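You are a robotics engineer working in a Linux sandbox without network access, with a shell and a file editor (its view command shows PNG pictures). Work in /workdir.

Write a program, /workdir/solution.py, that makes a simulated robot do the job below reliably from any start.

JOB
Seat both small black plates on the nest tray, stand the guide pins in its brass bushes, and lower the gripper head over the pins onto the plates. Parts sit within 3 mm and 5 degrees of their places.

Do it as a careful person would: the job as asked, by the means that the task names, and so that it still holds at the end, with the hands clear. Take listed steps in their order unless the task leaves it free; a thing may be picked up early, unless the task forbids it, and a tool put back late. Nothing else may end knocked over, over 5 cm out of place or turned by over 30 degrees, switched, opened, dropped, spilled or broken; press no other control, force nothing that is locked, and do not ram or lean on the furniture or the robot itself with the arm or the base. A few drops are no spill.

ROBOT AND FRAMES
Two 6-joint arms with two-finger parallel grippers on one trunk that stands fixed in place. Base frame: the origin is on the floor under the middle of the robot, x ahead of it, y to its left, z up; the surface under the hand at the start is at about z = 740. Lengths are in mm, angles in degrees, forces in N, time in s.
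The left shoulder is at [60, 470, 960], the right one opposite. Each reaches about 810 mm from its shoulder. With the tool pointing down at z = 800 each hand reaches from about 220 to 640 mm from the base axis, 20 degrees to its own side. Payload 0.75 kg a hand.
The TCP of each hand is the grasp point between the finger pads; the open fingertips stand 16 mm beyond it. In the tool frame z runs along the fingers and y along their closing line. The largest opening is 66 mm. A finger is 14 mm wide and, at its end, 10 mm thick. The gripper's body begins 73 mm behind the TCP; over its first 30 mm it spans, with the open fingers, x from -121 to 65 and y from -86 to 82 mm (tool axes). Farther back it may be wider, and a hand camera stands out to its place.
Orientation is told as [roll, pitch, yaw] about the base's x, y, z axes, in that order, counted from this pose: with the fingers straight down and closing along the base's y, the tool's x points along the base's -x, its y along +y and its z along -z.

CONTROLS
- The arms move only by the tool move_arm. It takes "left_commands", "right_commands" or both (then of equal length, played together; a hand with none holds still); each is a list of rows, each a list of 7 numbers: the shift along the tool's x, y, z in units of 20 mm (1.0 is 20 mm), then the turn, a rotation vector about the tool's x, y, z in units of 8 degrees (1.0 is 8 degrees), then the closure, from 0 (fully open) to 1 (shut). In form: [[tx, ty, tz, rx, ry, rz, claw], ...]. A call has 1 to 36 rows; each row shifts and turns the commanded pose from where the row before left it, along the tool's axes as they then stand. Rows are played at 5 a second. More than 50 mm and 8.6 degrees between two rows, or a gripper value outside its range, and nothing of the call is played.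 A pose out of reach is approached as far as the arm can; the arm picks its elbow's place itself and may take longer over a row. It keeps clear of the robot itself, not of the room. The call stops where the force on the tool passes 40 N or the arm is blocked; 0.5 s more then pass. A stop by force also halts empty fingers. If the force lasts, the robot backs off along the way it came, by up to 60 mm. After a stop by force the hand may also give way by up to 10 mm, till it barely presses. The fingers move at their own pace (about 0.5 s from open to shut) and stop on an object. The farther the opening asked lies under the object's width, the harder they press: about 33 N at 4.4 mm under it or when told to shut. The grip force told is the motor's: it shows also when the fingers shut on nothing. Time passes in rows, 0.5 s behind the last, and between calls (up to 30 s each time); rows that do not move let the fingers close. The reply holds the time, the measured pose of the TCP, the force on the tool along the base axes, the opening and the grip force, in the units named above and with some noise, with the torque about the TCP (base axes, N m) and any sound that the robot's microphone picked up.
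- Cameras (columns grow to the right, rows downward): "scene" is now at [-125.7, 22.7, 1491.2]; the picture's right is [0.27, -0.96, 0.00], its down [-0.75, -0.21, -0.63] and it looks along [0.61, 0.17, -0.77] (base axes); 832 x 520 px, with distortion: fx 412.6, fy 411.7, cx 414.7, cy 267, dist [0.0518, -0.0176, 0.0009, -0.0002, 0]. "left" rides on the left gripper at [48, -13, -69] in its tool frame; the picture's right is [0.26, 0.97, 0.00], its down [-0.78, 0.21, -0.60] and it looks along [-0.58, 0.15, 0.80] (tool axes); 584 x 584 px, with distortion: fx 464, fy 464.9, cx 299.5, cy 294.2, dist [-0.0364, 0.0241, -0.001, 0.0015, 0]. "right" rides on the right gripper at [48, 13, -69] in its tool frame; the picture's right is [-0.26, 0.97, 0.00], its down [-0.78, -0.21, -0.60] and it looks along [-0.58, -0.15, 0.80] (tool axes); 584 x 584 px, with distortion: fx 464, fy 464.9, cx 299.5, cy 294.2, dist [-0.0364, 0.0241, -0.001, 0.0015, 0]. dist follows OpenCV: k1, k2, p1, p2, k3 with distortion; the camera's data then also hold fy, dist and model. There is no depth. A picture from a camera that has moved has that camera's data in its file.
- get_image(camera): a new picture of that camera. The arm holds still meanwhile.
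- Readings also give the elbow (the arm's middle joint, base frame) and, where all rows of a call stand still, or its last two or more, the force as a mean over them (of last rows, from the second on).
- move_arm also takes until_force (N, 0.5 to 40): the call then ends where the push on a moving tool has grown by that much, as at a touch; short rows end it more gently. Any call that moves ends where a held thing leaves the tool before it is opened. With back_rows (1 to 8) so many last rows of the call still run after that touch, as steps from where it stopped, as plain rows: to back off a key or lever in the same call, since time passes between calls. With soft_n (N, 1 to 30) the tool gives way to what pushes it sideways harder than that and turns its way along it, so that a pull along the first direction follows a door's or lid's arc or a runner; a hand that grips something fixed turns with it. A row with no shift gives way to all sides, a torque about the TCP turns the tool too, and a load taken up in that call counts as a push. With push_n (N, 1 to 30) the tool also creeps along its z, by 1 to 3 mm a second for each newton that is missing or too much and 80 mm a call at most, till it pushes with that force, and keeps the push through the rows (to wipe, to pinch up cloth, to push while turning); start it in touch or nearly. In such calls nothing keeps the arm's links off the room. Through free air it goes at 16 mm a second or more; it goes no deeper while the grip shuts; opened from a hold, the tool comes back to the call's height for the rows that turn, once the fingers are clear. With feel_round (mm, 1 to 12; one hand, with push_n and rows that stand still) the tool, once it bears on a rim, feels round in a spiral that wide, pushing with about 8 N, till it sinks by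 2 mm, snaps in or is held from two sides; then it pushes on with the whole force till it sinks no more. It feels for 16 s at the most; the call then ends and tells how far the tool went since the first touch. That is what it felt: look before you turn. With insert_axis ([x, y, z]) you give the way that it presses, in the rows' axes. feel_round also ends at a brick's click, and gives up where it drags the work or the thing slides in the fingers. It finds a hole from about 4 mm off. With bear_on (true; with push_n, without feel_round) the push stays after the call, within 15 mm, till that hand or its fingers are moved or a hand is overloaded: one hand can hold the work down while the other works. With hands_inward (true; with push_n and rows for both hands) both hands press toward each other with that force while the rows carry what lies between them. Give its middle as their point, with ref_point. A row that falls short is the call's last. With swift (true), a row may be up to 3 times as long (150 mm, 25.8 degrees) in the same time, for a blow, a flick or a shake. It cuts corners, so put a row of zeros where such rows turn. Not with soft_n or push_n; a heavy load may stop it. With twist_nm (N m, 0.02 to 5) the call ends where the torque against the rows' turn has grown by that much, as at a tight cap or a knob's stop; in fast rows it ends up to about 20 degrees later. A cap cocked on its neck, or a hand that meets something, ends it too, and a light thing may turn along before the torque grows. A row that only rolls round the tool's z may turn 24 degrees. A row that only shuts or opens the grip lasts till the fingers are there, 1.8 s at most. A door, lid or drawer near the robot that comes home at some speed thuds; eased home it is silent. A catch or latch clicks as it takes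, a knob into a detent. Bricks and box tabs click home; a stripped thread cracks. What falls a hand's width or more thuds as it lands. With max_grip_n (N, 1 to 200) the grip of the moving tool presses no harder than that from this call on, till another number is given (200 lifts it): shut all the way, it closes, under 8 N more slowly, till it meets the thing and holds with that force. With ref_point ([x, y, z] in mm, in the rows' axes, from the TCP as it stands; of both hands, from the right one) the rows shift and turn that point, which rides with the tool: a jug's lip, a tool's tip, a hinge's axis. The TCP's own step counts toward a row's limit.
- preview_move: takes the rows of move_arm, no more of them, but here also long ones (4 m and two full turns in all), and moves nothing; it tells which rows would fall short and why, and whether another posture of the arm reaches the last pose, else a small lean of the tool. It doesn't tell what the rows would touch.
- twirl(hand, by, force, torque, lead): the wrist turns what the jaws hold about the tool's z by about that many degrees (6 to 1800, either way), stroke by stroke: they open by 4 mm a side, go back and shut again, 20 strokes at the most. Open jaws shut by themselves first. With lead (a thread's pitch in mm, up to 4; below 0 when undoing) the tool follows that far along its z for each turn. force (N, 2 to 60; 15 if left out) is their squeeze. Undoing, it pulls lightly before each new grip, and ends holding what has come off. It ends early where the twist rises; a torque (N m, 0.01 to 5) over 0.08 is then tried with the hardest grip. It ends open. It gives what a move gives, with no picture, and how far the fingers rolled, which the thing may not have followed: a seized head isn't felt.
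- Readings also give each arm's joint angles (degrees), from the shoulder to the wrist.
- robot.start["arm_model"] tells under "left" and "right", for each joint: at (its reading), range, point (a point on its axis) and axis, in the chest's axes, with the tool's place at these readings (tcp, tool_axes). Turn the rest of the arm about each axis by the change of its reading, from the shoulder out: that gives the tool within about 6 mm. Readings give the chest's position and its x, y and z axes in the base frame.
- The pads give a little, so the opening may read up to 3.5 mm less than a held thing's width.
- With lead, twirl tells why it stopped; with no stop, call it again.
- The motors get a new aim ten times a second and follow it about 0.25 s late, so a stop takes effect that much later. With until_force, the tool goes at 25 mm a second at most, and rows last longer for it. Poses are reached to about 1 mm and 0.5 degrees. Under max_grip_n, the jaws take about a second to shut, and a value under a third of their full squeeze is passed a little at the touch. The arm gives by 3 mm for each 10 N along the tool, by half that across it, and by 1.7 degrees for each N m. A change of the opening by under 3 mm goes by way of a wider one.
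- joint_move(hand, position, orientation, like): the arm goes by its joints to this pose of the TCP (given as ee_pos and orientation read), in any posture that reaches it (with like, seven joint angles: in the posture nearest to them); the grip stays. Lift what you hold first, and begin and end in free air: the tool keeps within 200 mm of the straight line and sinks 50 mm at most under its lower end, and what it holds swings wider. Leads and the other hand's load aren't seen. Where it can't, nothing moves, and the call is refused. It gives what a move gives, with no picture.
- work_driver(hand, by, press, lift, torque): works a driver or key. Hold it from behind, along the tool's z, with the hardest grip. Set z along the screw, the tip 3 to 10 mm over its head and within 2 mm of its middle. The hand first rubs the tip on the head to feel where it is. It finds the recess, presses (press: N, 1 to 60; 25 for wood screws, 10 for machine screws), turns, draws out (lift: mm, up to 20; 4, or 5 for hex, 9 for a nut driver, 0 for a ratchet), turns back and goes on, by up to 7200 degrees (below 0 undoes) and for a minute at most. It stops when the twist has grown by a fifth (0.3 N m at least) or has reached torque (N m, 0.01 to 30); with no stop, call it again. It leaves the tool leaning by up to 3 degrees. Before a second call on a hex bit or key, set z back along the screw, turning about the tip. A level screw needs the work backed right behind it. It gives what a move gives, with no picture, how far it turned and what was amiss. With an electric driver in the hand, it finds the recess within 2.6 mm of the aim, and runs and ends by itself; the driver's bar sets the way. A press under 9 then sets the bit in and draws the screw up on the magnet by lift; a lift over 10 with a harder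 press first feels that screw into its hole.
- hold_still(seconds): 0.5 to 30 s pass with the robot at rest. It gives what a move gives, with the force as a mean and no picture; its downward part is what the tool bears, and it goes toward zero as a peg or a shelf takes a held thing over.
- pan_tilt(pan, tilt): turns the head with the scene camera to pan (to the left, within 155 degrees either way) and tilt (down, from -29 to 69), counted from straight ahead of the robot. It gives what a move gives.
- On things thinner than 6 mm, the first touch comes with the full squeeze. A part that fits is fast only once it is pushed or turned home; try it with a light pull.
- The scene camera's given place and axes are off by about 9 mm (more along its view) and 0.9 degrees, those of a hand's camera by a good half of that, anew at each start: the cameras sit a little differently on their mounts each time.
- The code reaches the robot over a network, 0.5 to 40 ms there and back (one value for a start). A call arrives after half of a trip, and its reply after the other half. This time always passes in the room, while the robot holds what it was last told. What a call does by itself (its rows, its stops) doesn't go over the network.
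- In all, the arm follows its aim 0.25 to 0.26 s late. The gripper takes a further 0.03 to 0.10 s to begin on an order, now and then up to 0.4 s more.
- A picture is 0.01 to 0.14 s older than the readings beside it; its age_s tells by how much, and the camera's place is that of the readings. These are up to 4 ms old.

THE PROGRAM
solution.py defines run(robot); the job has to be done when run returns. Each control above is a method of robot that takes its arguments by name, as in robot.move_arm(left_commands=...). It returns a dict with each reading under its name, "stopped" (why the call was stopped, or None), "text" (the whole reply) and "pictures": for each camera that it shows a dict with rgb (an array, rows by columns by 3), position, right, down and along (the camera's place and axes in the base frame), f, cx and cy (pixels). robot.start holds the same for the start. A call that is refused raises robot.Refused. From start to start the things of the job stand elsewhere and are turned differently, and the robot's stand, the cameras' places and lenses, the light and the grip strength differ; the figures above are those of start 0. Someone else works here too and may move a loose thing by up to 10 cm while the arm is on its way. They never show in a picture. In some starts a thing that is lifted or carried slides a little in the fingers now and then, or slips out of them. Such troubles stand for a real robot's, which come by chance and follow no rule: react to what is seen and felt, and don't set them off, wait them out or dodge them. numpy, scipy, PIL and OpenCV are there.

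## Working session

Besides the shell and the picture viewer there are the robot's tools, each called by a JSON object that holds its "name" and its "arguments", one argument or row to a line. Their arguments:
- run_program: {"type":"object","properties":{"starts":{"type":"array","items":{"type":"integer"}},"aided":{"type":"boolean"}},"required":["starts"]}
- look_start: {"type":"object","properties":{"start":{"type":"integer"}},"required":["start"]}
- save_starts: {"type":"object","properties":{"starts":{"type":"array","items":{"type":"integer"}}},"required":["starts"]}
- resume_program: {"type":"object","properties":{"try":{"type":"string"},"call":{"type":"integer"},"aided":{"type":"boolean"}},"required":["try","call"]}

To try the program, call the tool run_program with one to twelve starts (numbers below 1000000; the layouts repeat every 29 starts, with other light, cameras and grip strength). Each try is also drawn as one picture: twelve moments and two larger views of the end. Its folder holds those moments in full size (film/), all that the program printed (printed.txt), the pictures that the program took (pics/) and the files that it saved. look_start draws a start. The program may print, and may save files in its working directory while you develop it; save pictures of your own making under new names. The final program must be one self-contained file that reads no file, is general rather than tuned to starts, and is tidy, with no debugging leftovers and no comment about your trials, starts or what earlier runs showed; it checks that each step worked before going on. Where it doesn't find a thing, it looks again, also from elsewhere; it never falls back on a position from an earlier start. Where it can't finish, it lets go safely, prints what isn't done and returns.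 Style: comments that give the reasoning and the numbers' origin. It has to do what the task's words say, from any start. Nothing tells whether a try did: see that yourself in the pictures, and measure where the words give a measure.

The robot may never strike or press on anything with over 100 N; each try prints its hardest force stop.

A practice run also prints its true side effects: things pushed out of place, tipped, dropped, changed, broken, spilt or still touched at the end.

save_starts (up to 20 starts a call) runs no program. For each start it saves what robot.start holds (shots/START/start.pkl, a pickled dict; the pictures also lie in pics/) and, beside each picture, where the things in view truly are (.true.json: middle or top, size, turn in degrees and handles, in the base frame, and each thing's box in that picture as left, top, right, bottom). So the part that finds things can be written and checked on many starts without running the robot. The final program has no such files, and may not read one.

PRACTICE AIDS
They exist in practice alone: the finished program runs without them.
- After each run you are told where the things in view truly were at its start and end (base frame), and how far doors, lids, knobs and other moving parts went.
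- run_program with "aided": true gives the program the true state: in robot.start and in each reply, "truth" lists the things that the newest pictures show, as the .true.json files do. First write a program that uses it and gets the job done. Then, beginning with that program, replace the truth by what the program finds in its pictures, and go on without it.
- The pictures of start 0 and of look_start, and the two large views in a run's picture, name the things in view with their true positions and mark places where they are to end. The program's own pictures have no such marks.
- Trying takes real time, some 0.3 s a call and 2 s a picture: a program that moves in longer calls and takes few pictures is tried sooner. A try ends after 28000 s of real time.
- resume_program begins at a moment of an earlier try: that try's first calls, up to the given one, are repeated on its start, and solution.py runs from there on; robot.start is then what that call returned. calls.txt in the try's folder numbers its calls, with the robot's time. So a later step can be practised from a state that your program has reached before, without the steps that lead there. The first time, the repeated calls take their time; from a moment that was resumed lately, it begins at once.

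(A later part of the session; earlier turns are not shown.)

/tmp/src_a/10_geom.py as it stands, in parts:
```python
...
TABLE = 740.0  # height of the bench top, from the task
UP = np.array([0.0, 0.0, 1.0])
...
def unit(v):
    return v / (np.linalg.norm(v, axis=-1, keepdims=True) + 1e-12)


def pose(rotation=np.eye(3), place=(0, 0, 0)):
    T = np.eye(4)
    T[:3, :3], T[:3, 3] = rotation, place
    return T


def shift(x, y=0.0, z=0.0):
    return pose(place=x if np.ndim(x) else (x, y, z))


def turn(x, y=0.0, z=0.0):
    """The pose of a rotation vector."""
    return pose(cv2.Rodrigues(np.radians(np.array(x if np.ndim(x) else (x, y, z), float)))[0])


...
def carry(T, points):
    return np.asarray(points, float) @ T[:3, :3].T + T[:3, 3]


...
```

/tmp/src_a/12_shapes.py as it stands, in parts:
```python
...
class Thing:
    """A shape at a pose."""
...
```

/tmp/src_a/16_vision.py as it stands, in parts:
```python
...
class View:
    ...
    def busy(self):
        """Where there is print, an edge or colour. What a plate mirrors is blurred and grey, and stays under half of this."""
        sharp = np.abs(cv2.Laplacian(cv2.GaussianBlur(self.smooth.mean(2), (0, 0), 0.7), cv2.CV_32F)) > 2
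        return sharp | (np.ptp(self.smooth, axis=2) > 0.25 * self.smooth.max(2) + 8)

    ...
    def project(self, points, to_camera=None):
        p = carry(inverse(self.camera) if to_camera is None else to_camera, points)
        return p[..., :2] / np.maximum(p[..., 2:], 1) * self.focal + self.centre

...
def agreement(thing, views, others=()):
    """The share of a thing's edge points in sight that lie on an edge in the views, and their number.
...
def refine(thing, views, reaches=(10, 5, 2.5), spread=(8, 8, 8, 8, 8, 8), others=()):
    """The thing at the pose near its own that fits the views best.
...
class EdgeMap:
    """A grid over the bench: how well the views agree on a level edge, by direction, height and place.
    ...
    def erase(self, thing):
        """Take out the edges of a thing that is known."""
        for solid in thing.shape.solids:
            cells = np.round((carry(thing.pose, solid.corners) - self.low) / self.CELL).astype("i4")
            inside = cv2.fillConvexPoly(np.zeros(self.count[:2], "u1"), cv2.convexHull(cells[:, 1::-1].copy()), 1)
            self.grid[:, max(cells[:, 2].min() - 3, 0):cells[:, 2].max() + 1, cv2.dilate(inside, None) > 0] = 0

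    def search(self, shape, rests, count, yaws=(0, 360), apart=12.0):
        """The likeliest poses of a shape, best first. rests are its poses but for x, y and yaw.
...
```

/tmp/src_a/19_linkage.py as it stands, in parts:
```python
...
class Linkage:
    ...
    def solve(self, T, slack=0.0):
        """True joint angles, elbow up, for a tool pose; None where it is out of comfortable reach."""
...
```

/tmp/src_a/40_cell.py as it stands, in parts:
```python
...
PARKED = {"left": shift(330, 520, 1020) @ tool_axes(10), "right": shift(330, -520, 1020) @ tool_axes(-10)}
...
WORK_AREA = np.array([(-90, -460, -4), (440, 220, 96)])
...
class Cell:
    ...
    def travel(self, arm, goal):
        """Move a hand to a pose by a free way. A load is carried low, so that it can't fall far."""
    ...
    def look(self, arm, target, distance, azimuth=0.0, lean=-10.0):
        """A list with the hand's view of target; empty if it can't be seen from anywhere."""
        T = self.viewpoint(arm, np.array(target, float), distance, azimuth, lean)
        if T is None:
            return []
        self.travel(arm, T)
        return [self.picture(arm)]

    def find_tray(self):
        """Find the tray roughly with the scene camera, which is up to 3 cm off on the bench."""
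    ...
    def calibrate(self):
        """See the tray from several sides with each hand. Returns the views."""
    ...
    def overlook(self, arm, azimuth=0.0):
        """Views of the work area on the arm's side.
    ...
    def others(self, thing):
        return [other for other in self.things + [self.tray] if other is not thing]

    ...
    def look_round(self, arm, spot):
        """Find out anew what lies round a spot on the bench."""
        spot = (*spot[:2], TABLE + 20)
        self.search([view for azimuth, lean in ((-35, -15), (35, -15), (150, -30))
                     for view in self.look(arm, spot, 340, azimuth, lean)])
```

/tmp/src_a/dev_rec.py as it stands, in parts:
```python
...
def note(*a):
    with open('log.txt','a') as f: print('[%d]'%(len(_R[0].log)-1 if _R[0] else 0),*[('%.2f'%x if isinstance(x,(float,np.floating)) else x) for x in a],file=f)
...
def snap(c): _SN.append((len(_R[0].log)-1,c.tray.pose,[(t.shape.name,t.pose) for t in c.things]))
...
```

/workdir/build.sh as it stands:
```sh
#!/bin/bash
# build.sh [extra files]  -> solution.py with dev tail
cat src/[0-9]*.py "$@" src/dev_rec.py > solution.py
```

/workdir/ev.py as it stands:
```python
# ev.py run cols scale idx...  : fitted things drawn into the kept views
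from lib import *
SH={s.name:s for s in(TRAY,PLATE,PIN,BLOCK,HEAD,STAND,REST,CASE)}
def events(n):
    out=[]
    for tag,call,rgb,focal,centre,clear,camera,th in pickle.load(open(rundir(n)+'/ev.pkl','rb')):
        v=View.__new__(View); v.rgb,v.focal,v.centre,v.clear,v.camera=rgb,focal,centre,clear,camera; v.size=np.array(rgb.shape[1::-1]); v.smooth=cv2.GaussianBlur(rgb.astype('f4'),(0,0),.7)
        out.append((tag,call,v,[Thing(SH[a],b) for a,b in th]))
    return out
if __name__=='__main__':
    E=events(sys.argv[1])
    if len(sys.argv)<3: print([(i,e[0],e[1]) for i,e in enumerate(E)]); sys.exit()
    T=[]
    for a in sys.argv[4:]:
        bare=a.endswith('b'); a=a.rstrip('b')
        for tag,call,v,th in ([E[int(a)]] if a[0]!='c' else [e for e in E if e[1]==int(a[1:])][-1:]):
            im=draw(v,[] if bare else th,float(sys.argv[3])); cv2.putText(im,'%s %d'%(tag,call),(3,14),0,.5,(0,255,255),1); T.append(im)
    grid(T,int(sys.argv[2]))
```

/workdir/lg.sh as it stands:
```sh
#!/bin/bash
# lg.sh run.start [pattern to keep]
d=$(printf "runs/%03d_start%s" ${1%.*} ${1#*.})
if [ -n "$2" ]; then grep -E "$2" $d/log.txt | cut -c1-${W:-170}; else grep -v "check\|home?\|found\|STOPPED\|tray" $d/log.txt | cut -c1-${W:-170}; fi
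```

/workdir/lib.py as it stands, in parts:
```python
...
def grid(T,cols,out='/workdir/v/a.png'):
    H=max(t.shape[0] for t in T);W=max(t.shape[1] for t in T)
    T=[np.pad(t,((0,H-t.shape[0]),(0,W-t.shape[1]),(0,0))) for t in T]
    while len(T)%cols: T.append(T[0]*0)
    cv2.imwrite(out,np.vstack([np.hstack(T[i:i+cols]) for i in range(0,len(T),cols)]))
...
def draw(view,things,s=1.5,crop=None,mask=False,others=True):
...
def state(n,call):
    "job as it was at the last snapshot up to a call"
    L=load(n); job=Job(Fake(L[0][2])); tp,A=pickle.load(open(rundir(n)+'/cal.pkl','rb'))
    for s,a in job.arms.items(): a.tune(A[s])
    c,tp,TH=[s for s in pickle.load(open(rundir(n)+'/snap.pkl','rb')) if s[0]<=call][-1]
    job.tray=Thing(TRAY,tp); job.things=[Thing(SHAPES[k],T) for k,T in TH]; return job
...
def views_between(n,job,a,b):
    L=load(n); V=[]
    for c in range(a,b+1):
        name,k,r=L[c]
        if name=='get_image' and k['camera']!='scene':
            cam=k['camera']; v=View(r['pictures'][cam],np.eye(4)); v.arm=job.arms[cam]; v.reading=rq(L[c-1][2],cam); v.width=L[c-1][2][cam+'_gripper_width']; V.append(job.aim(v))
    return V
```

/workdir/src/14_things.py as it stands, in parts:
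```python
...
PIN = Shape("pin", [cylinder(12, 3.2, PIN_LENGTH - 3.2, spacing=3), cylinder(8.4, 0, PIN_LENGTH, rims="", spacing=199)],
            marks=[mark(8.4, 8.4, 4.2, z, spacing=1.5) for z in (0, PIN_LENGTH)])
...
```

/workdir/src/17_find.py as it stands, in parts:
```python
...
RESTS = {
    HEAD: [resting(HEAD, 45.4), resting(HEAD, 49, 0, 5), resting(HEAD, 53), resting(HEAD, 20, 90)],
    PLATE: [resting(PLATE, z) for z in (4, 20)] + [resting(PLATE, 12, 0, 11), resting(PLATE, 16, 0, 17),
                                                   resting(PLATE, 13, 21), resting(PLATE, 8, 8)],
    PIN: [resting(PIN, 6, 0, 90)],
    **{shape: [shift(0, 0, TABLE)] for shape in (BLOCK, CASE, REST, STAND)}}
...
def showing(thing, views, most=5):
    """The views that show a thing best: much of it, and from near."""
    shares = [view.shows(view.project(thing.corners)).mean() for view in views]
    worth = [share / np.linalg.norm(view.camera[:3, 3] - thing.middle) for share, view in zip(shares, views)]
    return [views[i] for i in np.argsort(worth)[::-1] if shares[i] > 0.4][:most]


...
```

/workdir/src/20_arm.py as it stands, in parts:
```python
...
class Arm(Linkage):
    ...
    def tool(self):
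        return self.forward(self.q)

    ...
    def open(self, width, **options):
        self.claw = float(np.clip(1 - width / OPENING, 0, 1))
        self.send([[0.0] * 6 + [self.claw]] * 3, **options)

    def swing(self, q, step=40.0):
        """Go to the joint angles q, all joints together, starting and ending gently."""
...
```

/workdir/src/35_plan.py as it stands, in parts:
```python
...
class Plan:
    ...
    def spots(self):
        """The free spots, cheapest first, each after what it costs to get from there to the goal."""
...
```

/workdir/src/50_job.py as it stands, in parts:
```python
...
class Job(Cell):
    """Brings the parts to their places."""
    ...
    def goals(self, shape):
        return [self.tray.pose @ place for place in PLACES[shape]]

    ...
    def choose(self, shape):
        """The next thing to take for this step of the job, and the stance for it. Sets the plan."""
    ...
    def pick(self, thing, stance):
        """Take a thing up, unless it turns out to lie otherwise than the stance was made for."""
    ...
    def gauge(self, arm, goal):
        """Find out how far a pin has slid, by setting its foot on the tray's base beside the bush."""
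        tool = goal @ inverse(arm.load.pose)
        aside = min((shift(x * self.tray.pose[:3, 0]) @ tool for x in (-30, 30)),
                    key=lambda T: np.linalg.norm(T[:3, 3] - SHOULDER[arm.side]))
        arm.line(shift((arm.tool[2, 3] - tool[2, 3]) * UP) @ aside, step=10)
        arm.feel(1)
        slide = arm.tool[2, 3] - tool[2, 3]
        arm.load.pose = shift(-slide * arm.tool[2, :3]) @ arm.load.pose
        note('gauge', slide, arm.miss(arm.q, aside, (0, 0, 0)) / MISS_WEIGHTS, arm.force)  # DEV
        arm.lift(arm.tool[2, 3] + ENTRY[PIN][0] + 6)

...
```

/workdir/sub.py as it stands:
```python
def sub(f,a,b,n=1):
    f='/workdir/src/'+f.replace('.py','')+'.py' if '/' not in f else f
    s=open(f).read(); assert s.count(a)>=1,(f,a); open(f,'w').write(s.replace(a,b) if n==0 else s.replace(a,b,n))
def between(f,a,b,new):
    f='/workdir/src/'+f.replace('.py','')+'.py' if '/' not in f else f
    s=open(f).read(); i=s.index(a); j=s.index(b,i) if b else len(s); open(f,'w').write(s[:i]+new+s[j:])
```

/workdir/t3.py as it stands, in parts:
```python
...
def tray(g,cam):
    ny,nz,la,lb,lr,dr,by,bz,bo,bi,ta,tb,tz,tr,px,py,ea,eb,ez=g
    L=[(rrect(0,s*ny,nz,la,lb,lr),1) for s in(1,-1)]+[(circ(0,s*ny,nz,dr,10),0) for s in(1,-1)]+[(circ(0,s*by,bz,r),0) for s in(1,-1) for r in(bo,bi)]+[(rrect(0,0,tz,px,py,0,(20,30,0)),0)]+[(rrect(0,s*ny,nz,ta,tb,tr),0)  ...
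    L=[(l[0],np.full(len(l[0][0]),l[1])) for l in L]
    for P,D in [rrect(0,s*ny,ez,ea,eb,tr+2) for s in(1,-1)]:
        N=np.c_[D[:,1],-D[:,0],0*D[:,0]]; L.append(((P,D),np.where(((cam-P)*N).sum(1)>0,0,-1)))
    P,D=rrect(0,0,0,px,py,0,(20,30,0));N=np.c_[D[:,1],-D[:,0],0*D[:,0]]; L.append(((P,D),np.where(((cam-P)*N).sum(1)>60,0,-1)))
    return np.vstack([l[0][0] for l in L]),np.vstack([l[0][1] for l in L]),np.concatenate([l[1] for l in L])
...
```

{"name": "resume_program", "arguments": {
  "try": "035_start28",
  "call": 173,
  "aided": true
}}

```text
start 28: the program ran to its end; ended at 345 s after 0 calls; force stops 0; side effects: none; picture: runs/036_start28/film.png
truly, at the start (base frame, mm): small black plate middle [485.0, 78.0, 746.0], turned 161.0 degrees; guide pin middle [320.0, -143.0, 792.0], turned -53.0 degrees; small black plate middle [540.0, -43.0, 756.0], turned -23.0 degrees; guide pin middle [360.0, -113.0, 792.0], turned -53.0 degrees; gripper head middle [708.0, 197.0, 760.0], turned -33.0 degrees; nest tray middle [365.0, 90.0, 757.0], turned -90.0 degrees; yellow plug middle [306.0, 301.0, 746.0], turned -90.0 degrees; blue plug middle [374.0, 301.0, 746.0], turned -90.0 degrees; pin block middle [340.0, -128.0, 752.0], turned -53.0 degrees; red plug middle [442.0, 301.0, 746.0], turned -90.0 degrees; case middle [370.0, -255.0, 748.0], turned -87.0 degrees; yellow plug middle [340.0, 391.0, 746.0], turned -90.0 degrees; ribbed rest middle [497.0, -41.0, 748.0], turned -86.0 degrees; blue plug middle [408.0, 391.0, 746.0], turned -90.0 degrees; parking stand middle [605.0, 95.0, 761.0], turned -90.0 degrees; red plug middle [476.0, 391.0, 746.0], turned -90.0 degrees
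truly, at the end (base frame, mm): small black plate middle [367.0, 122.0, 774.0], turned 90.0 degrees; guide pin middle [320.0, -143.0, 792.0], turned -53.0 degrees; small black plate middle [374.0, 58.0, 773.0], turned -90.0 degrees; guide pin middle [360.0, -113.0, 792.0], turned -53.0 degrees; gripper head middle [708.0, 197.0, 760.0], turned -33.0 degrees; nest tray middle [365.0, 90.0, 757.0], turned -90.0 degrees; blue plug middle [374.0, 301.0, 746.0], turned -90.0 degrees; yellow plug middle [306.0, 301.0, 746.0], turned -90.0 degrees; red plug middle [442.0, 301.0, 746.0], turned -90.0 degrees; ribbed rest middle [497.0, -41.0, 748.0], turned -86.0 degrees; parking stand middle [605.0, 95.0, 761.0], turned -90.0 degrees; pin block middle [340.0, -128.0, 752.0], turned -53.0 degrees; brown mailer front wall middle [329.0, -565.0, 741.0], turned to 0.0 degrees (shut 90.0, open 0.0); brown mailer left front ear middle [330.0, -465.0, 741.0], turned to -0.0 degrees (shut 90.0, open 0.0); yellow plug middle [340.0, 391.0, 746.0], turned -90.0 degrees; brown mailer middle [403.0, -565.0, 741.0], turned -90.0 degrees
truly, parts that move: brown mailer front wall turns from 90 (shut) to 0 (open) degrees: 0 at the start, 0 to 0 on the way, 0 at the end; brown mailer left front ear turns from 90 (shut) to 0 (open) degrees: -0 at the start, -0 to -0 on the way, -0 at the end; brown mailer left outer wall turns from 90 (shut) to 0 (open) degrees: -0 at the start, -0 to -0 on the way, -0 at the end; brown mailer left wall top turns from 90 (shut) to 0 (open) degrees: -0 at the start, -0 to -0 on the way, -0 at the end; brown mailer right front ear turns from 90 (shut) to 0 (open) degrees: -0 at the start, -0 to -0 on the way, -0 at the end; brown mailer left inner wall turns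 from 90 (shut) to 0 (open) degrees: -0 at the start, -0 to -0 on the way, -0 at the end; brown mailer back wall turns from 90 (shut) to 0 (open) degrees: -0 at the start, -0 to -0 on the way, -0 at the end; brown mailer left back ear turns from 90 (shut) to 0 (open) degrees: 0 at the start, 0 to 0 on the way, 0 at the end
CRASH reply[self.side + "_joint angles"], float), 2)
                                      ~~~~~^^^^^^^^^^^^^^^^^^^^^^^^^^^^^
KeyError: 'left_joint angles'

calls 1 pics 0 cpu 7
```

```bash
cd /workdir && cat > exp_pins.py <<'E'


_undone=Job.undone
Job.undone=lambda s:[x for x in _undone(s) if x is PIN]
E
./build.sh exp_pins.py
```

```text
(no output)
```

{"name": "run_program", "arguments": {
  "starts": [28,24],
  "aided": true
}}

```text
start 28: the program ran to its end; ended at 394 s after 148 calls; force stops 0; side effects: none; picture: runs/037_start28/film.png
truly, at the start (base frame, mm): small black plate middle [485.0, 78.0, 746.0], turned 161.0 degrees; guide pin middle [320.0, -143.0, 792.0], turned -53.0 degrees; small black plate middle [540.0, -43.0, 756.0], turned -23.0 degrees; guide pin middle [360.0, -113.0, 792.0], turned -53.0 degrees; gripper head middle [708.0, 197.0, 760.0], turned -33.0 degrees; nest tray middle [365.0, 90.0, 757.0], turned -90.0 degrees; yellow plug middle [306.0, 301.0, 746.0], turned -90.0 degrees; blue plug middle [374.0, 301.0, 746.0], turned -90.0 degrees; pin block middle [340.0, -128.0, 752.0], turned -53.0 degrees; red plug middle [442.0, 301.0, 746.0], turned -90.0 degrees; case middle [370.0, -255.0, 748.0], turned -87.0 degrees; yellow plug middle [340.0, 391.0, 746.0], turned -90.0 degrees; ribbed rest middle [497.0, -41.0, 748.0], turned -86.0 degrees; blue plug middle [408.0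, 391.0, 746.0], turned -90.0 degrees; parking stand middle [605.0, 95.0, 761.0], turned -90.0 degrees; red plug middle [476.0, 391.0, 746.0], turned -90.0 degrees
truly, at the end (base frame, mm): small black plate middle [485.0, 78.0, 746.0], turned 161.0 degrees; guide pin middle [365.0, 6.0, 801.0], turned -58.0 degrees; small black plate middle [540.0, -43.0, 756.0], turned -23.0 degrees; guide pin middle [365.0, 174.0, 801.0], turned 33.0 degrees; gripper head middle [708.0, 197.0, 760.0], turned -33.0 degrees; brown mailer front wall middle [329.0, -565.0, 741.0], turned to 0.0 degrees (shut 90.0, open 0.0); brown mailer left front ear middle [330.0, -465.0, 741.0], turned to -0.0 degrees (shut 90.0, open 0.0); brown mailer middle [403.0, -565.0, 741.0], turned -90.0 degrees; brown mailer left outer wall middle [403.0, -452.0, 741.0], turned to -0.0 degrees (shut 90.0, open 0.0); yellow plug middle [340.0, 391.0, 746.0], turned -90.0 degrees; brown mailer left wall top middle [403.0, -420.0, 741.0], turned to -0.0 degrees (shut 90.0, open 0.0); blue plug middle [408.0, 391.0, 746.0], turned -90.0 degrees; brown mailer right front ear middle [330.0, -665.0, 741.0], turned to -0.0 degrees (shut 90.0, open 0.0); brown mailer left inner wall middle [403.0, -389.0, 741.0], turned to -0.0 degrees (shut 90.0, open 0.0); brown mailer back wall middle [478.0, -565.0, 741.0], turned to -0.0 degrees (shut 90.0, open 0.0); brown mailer left back ear middle [476.0, -465.0, 741.0], turned to 0.0 degrees (shut 90.0, open 0.0)
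truly, parts that move: brown mailer front wall turns from 90 (shut) to 0 (open) degrees: 0 at the start, 0 to 0 on the way, 0 at the end; brown mailer left front ear turns from 90 (shut) to 0 (open) degrees: -0 at the start, -0 to -0 on the way, -0 at the end; brown mailer left outer wall turns from 90 (shut) to 0 (open) degrees: -0 at the start, -0 to -0 on the way, -0 at the end; brown mailer left wall top turns from 90 (shut) to 0 (open) degrees: -0 at the start, -0 to -0 on the way, -0 at the end; brown mailer right front ear turns from 90 (shut) to 0 (open) degrees: -0 at the start, -0 to -0 on the way, -0 at the end; brown mailer left inner wall turns from 90 (shut) to 0 (open) degrees: -0 at the start, -0 to -0 on the way, -0 at the end; brown mailer back wall turns from 90 (shut) to 0 (open) degrees: -0 at the start, -0 to -0 on the way, -0 at the end; brown mailer left back ear turns from 90 (shut) to 0 (open) degrees: 0 at the start, 0 to 0 on the way, 0 at the end
The plates are seated, the pins stand in the bushes, and the head rests on the plates.
calls 149 pics 35 cpu 124

start 24: the program ran to its end; ended at 406 s after 145 calls; force stops 0; side effects: none; picture: runs/037_start24/film.png
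truly, at the start (base frame, mm): small black plate middle [525.0, 5.0, 760.0], turned 23.0 degrees; guide pin middle [291.0, -9.0, 792.0], turned -114.0 degrees; small black plate middle [302.0, -123.0, 753.0], turned -169.0 degrees; guide pin middle [337.0, -30.0, 792.0], turned -114.0 degrees; gripper head middle [562.0, 157.0, 760.0], turned -122.0 degrees; case middle [325.0, -201.0, 748.0], turned -82.0 degrees; pin block middle [314.0, -19.0, 752.0], turned -114.0 degrees; parking stand middle [460.0, 216.0, 761.0], turned -99.0 degrees; case middle [440.0, -205.0, 748.0], turned -92.0 degrees; red plug middle [392.0, 351.0, 746.0], turned -90.0 degrees; blue plug middle [324.0, 351.0, 746.0], turned -90.0 degrees; nest tray middle [315.0, 140.0, 757.0], turned -90.0 degrees; ribbed rest middle [499.0, -13.0, 748.0], turned -73.0 degrees; red plug middle [426.0, 441.0, 746.0], turned -90.0 degrees; yellow plug middle [256.0, 351.0, 746.0], turned -90.0 degrees; brown mailer left inner wall middle [353.0, -339.0, 741.0], turned to -0.0 degrees (shut 90.0, open 0.0)
truly, at the end (base frame, mm): small black plate middle [525.0, 5.0, 760.0], turned 23.0 degrees; guide pin middle [315.0, 56.0, 801.0], turned 91.0 degrees; small black plate middle [302.0, -123.0, 753.0], turned -169.0 degrees; guide pin middle [315.0, 224.0, 801.0], turned 76.0 degrees; gripper head middle [562.0, 157.0, 760.0], turned -122.0 degrees; brown mailer middle [353.0, -515.0, 741.0], turned -90.0 degrees; brown mailer front wall middle [279.0, -515.0, 741.0], turned to 0.0 degrees (shut 90.0, open 0.0); blue plug middle [358.0, 441.0, 746.0], turned -90.0 degrees; yellow plug middle [290.0, 441.0, 746.0], turned -90.0 degrees; brown mailer back wall middle [428.0, -515.0, 741.0], turned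 to -0.0 degrees (shut 90.0, open 0.0); brown mailer right front ear middle [280.0, -615.0, 741.0], turned to -0.0 degrees (shut 90.0, open 0.0); brown mailer right outer wall middle [353.0, -628.0, 741.0], turned to -0.0 degrees (shut 90.0, open 0.0); red plug middle [426.0, 441.0, 746.0], turned -90.0 degrees; brown mailer left front ear middle [280.0, -415.0, 741.0], turned to -0.0 degrees (shut 90.0, open 0.0); brown mailer left outer wall middle [353.0, -402.0, 741.0], turned to -0.0 degrees (shut 90.0, open 0.0); brown mailer right back ear middle [426.0, -615.0, 741.0], turned to 0.0 degrees (shut 90.0, open 0.0)
truly, parts that move: brown mailer left inner wall turns from 90 (shut) to 0 (open) degrees: -0 at the start, -0 to -0 on the way, -0 at the end; brown mailer front wall turns from 90 (shut) to 0 (open) degrees: 0 at the start, 0 to 0 on the way, 0 at the end; brown mailer back wall turns from 90 (shut) to 0 (open) degrees: -0 at the start, -0 to -0 on the way, -0 at the end; brown mailer right front ear turns from 90 (shut) to 0 (open) degrees: -0 at the start, -0 to -0 on the way, -0 at the end; brown mailer left front ear turns from 90 (shut) to 0 (open) degrees: -0 at the start, -0 to -0 on the way, -0 at the end; brown mailer right outer wall turns from 90 (shut) to 0 (open) degrees: -0 at the start, -0 to -0 on the way, -0 at the end; brown mailer left outer wall turns from 90 (shut) to 0 (open) degrees: -0 at the start, -0 to -0 on the way, -0 at the end; brown mailer right back ear turns from 90 (shut) to 0 (open) degrees: 0 at the start, 0 to 0 on the way, 0 at the end
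The plates are seated, the pins stand in the bushes, and the head rests on the plates.
calls 146 pics 35 cpu 129
```

```bash
cd /workdir && for s in 28 24; do W=170 ./lg.sh 37.$s 'gauge|held|near|after|MISHAP|FELT|found pin|STOP' | head -30; done
```

```text
[72]   found pin block 0.92 [ 342.8 -129.2  751.6] [-0.1  0.1 36.6] None
[72]   found pin 0.81 [ 323.1 -143.6  792. ] [ 0.3  0.3 36.6] ([320.0, -143.0, 792.0], -53.0, 0)
[72]   found pin 0.76 [ 363.2 -114.3  791.6] [-0.4  0.1 36.6] ([360.0, -113.0, 792.0], -53.0, 0)
[86] held 0.58 0.58 47 w 11.10 [ 0.7 -0.1 -0.  -0.   0.5  0. ] [ 364.1 -114.5  856.4] ([360.0, -114.0, 856.0], -53.0, 0)
[91] held 0.79 0.79 48 w 11.10 [ 0.1  0.   0.3 -0.1 -0.1  0. ] [368.6 172.  868.1] ([365.0, 173.0, 868.0], 31.0, 1)
[93] gauge 1.03 [ 1.3 -1.6  1.  -1.2 -1.5 -1.2] [ 3.5 -4.5  5.7]
[98] near [ 0.5 -0.2 26.9 -0.1  0.  -0.1] [-0.9  1.3  0. ]
[99] STOPPED row 3 (left hand): it sank and bears again, or is held from two 
[99] FELT [ 1.8 -0.  -0.1  0.3  0.4  0.4] [-1.5  2.4  3.4]
[103] after 0.87 80 [0.6 0.1 0.7] tilt 0.70 True ([365.0, 174.0, 801.0], 33.0, 0)
[119] held 0.81 0.81 54 w 11.50 [-0.3  0.  -0.2  0.1  0.9 -0. ] [ 323.3 -141.3  859.4] ([320.0, -141.0, 859.0], -52.0, 0)
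[124] held 0.86 0.86 54 w 11.50 [ 0.1 -0.  -0.   0.  -0.1 -0. ] [370.   3. 868.] ([366.0, 3.0, 868.0], -59.0, 1)
[126] gauge 0.43 [ 0.   4.   0.4  1.1 -0.6  0.2] [0.5 0.4 0.1]
[131] near [ 0.1 -0.1 27.  -0.3  0.   0.1] [-0.4  0.3 -3.4]
[132] STOPPED row 3 (right hand): it sank and bears again, or is held from two
[132] FELT [ 0.6 -0.  -0.3 -0.  -0.2 -0.2] [ 0.4 -0.9  2.2]
[136] after 0.75 82 [ 0.7  0.3 -1.4] tilt 0.16 True ([365.0, 6.0, 801.0], -58.0, 0)
[72]   found pin block 0.85 [312.2 -15.9 751.7] [  0.2   0.6 156.5] None
[72]   found pin 0.79 [335.1 -25.7 792.3] [  0.8  -0.1 156.5] ([337.0, -30.0, 792.0], -114.0, 0)
[72]   found pin 0.75 [289.3  -5.6 792.4] [  1.1  -0.4 156.5] ([291.0, -9.0, 792.0], -114.0, 0)
[86] held 0.72 0.72 49 w 11.00 [ 0.   0.1  0.1 -0.2  0.1 -0. ] [335.5 -25.5 855.4] ([337.0, -29.0, 856.0], -114.0, 0)
[91] held 0.80 0.80 49 w 11.00 [ 0.2 -0.1  0.2  0.2  0.1  0. ] [310.6 228.2 864.8] ([313.0, 224.0, 865.0], 75.0, 1)
[93] gauge 1.25 [ -3.8 -11.6   1.3  -1.9  -0.3  -0.5] [ 0.7 -2.1  3.5]
[97] near [-0.2 -0.6 27.   0.  -0.2  0. ] [-1.7  1.8 -0.4]
[98] STOPPED row 3 (left hand): it sank and bears again, or is held from two 
[98] FELT [ 0.3 -0.2 -0.3  1.2  0.8 -0. ] [0.9 0.1 6.4]
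[102] after 0.77 82 [ 0.4  0.2 -0.3] tilt 0.25 True ([315.0, 224.0, 801.0], 76.0, 0)
[115] held 0.62 0.62 51 w 11.20 [ 0.1  0.   0.2 -0.1 -0.2  0. ] [289.9  -6.2 859. ] ([291.0, -10.0, 860.0], -113.0, 0)
[120] held 0.77 0.77 51 w 11.20 [ 0.   0.  -0.5  0.1  0.1 -0. ] [313.8  57.9 870.3] ([315.0, 54.0, 871.0], 91.0, 0)
[122] gauge 0.69 [-6.1 -6.2  0.7 -1.5 -0.4 -0.9] [ 0.4 -0.1  0.3]
[126] near [ 0.6 -0.3 26.  -0.  -0.3  0.2] [-2.3  3.1 -0.7]
[127] STOPPED row 3 (left hand): it sank and bears again, or is held from two 
[127] FELT [ 0.4 -0.2 -1.  -0.1 -0.5  0.4] [-1.2  1.3  2.7]
[131] after 0.77 82 [ 0.4  0.  -0.1] tilt 0.55 True ([315.0, 56.0, 801.0], 91.0, 0)
```

```bash
cd /workdir && cat > /tmp/e.py <<'E'
from sub import *
sub('50_job','''        aside = min((shift(x * self.tray.pose[:3, 0]) @ tool for x in (-30, 30)),
''','''        inward = 5 * unit(self.tray.pose[:3, 3] + 13.5 * UP - carry(goal, PIN.middle) * (1, 1, 0) - goal[2, 3] * UP)
        aside = min((shift(inward + x * self.tray.pose[:3, 0]) @ tool for x in (-35, 35)),
''')
sub('50_job','''inward = 5 * unit(self.tray.pose[:3, 3] + 13.5 * UP - carry(goal, PIN.middle) * (1, 1, 0) - goal[2, 3] * UP)''',
'''inward = 5 * unit((self.tray.middle - goal[:3, 3]) * (1, 1, 0))  # to the middle of the free part''')
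E
PYTHONPATH=. python /tmp/e.py; cat t73.py; grep -n "def views_between" -A12 lib.py; python - <<'E'
exec(open('lib.py').read())
job=state('35.28',210); V=views_between('35.28',job,300,352) if 0 else None
E
```

```text
# replay a look round: t73.py run.start call [shape]  (call = last picture); loose things of the shape near the spot are forgotten first
from ev import *
import lib,time
def replay(n,c,shape=PLATE,k=3,verbose=True):
    L=load(n); snaps=pickle.load(open(rundir(n)+'/snap.pkl','rb')); after=min([s[0] for s in snaps if s[0]>=c],default=snaps[-1][0]); job=state(n,after)
    cs=[i for i in range(c+1) if L[i][0]=='get_image'][-k:]; V=views_between(n,job,cs[0],c)
    tr={}
    for i in cs:
        for t in L[i][2].get('truth',[]):
            if shape.name in t['name'] and t['name']!='pin block': tr[tuple(t['centre'])]=t
    job.things=[t for t in job.things if t.shape is not shape]
    t0=time.time(); job.survey(V,float(os.environ.get("LEAST",.62))); out=[]
    for t in job.of(shape):
        m=min(tr.values(),key=lambda x:np.linalg.norm(np.array(x['centre'])-t.middle),default=None)
        out.append('%s %.2f tilt %.0f'%(t.middle.round(),t.score,angle(t.pose[:3,2],UP))+(' (off %.0f)'%np.linalg.norm(np.array(m['centre'])-t.middle) if m else ''))
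    print(n,c,'%.0fs'%(time.time()-t0),'|',' | '.join(out),'| truth',[(list(map(int,t['centre'])),t['tilt']) for t in tr.values()])
    return job,V
if __name__=='__main__':
    for a in sys.argv[1:]:
        n,c,*s=a.split(':'); replay(n,int(c),SH[s[0]] if s else PLATE)
62:def views_between(n,job,a,b):
63-    L=load(n); V=[]
64-    for c in range(a,b+1):
65-        name,k,r=L[c]
66-        if name=='get_image' and k['camera']!='scene':
67-            cam=k['camera']; v=View(r['pictures'][cam],np.eye(4)); v.arm=job.arms[cam]; v.reading=rq(L[c-1][2],cam); v.width=L[c-1][2][cam+'_gripper_width']; V.append(job.aim(v))
68-    return V
```

```bash
cd /workdir && cat > t85.py <<'E'
from ev import *
n='35.28'; job=state(n,210); V=views_between(n,job,300,351); print(len(V))
T=shift(409,-58,746)@turn(0,0,-71)@turn(0,90,0)@shift(-PIN.middle)
job.things=[t for t in job.things if t.shape is not PIN]
best=None
for yaw in range(0,180,15):
    t=Thing(PIN,shift(409,-58,746)@turn(0,0,yaw)@turn(0,90,0)@shift(-PIN.middle)); W=showing(t,V)
    f=refine(t,W,(8,4,2),(6,6,4,8,8,6),job.others(None))
    if best is None or f.score>best.score: best=f
print(best.score,best.support,best.middle,best.pose[:3,2])
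I=[]
for v in showing(best,V,8):
    u,w=v.project(best.middle).astype(int); im=draw(v,[],2); I.append(np.pad(im,((175,175),(175,175),(0,0)))[2*w:2*w+350,2*u:2*u+350]); print(agreement(best,[v],job.others(None)))
grid(I,4)
edges=EdgeMap(V[:3],*(job.tray.pose[:3,3]+WORK_AREA))
for t in job.others(None): edges.erase(t)
for g in edges.search(PIN,RESTS[PIN],12): print(g.middle,'%.3f'%g.score)
E
python t85.py
```

```text
14
0.6123893805309735 560 [407.94 -57.   741.9 ] [0.95 0.32 0.03]
(np.float64(0.38461538461538464), 112)
(np.float64(0.5641025641025641), 112)
(np.float64(0.41025641025641024), 112)
(np.float64(0.5042735042735043), 112)
(np.float64(0.24786324786324787), 112)
(np.float64(0.5546218487394958), 114)
(np.float64(0.452991452991453), 112)
(np.float64(0.28378378378378377), 69)
[ 461.69 -100.86  746.  ] 0.272
[461.69 -82.86 746.  ] 0.260
[410.69 -67.86 746.  ] 0.245
[623.69  43.14 746.  ] 0.231
[623.69  25.14 746.  ] 0.224
[416.69 -52.86 746.  ] 0.203
[323.69 235.14 746.  ] 0.202
[626.69 301.14 746.  ] 0.191
[329.69 202.14 746.  ] 0.189
[554.69 298.14 746.  ] 0.185
[401.69 -58.86 746.  ] 0.184
[428.69 199.14 746.  ] 0.180
```

View /workdir/v/a.png

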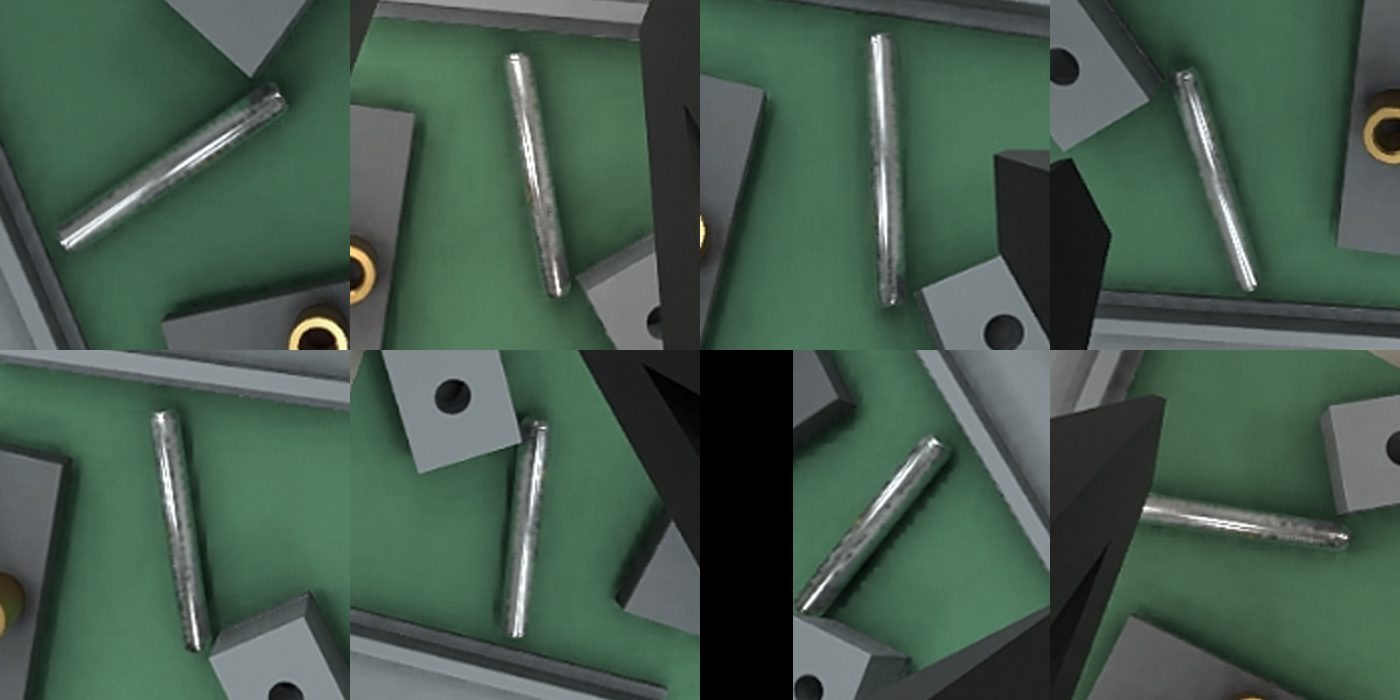

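```bash
cd /workdir && cat > exp_lying.py <<'E'


def run(robot):
    job=Job(robot); r=np.random.default_rng(int(abs(robot.start['left_ee_pos'][0])*10))
    for arm in job.arms.values(): arm.swing(arm.solve(PARKED[arm.side]))
    job.find_tray(); job.search(job.calibrate()); spots=[]
    for k in range(2):
        while not job.busy.load: job.pick(*job.choose(PIN))
        arm=job.busy
        for _ in range(30):
            goal=job.goals(PIN)[k][:3,3]; s=r.uniform(0,1); p=arm.tool[:3,3]*s+goal*(1-s)+(r.uniform(0,90),r.uniform(-20,20),0); p[2]=TABLE+125
            T=shift(p)@turn(0,0,0)@pose(arm.tool[:3,:3])@turn(0,r.uniform(-8,8),0)
            try: job.travel(arm,T); break
            except Mishap: pass
        arm.open(30); arm.load=None; spots.append((arm,p))
    snap(job); job.search=lambda V:note('VIEWS',len(V))
    for arm,p in spots: arm.open(66); job.look_round(arm,p)
    for arm in job.arms.values(): job.look(arm,job.tray.middle,380,0)+job.overlook(arm,15)
E
./build.sh exp_lying.py
```

```text
(no output)
```

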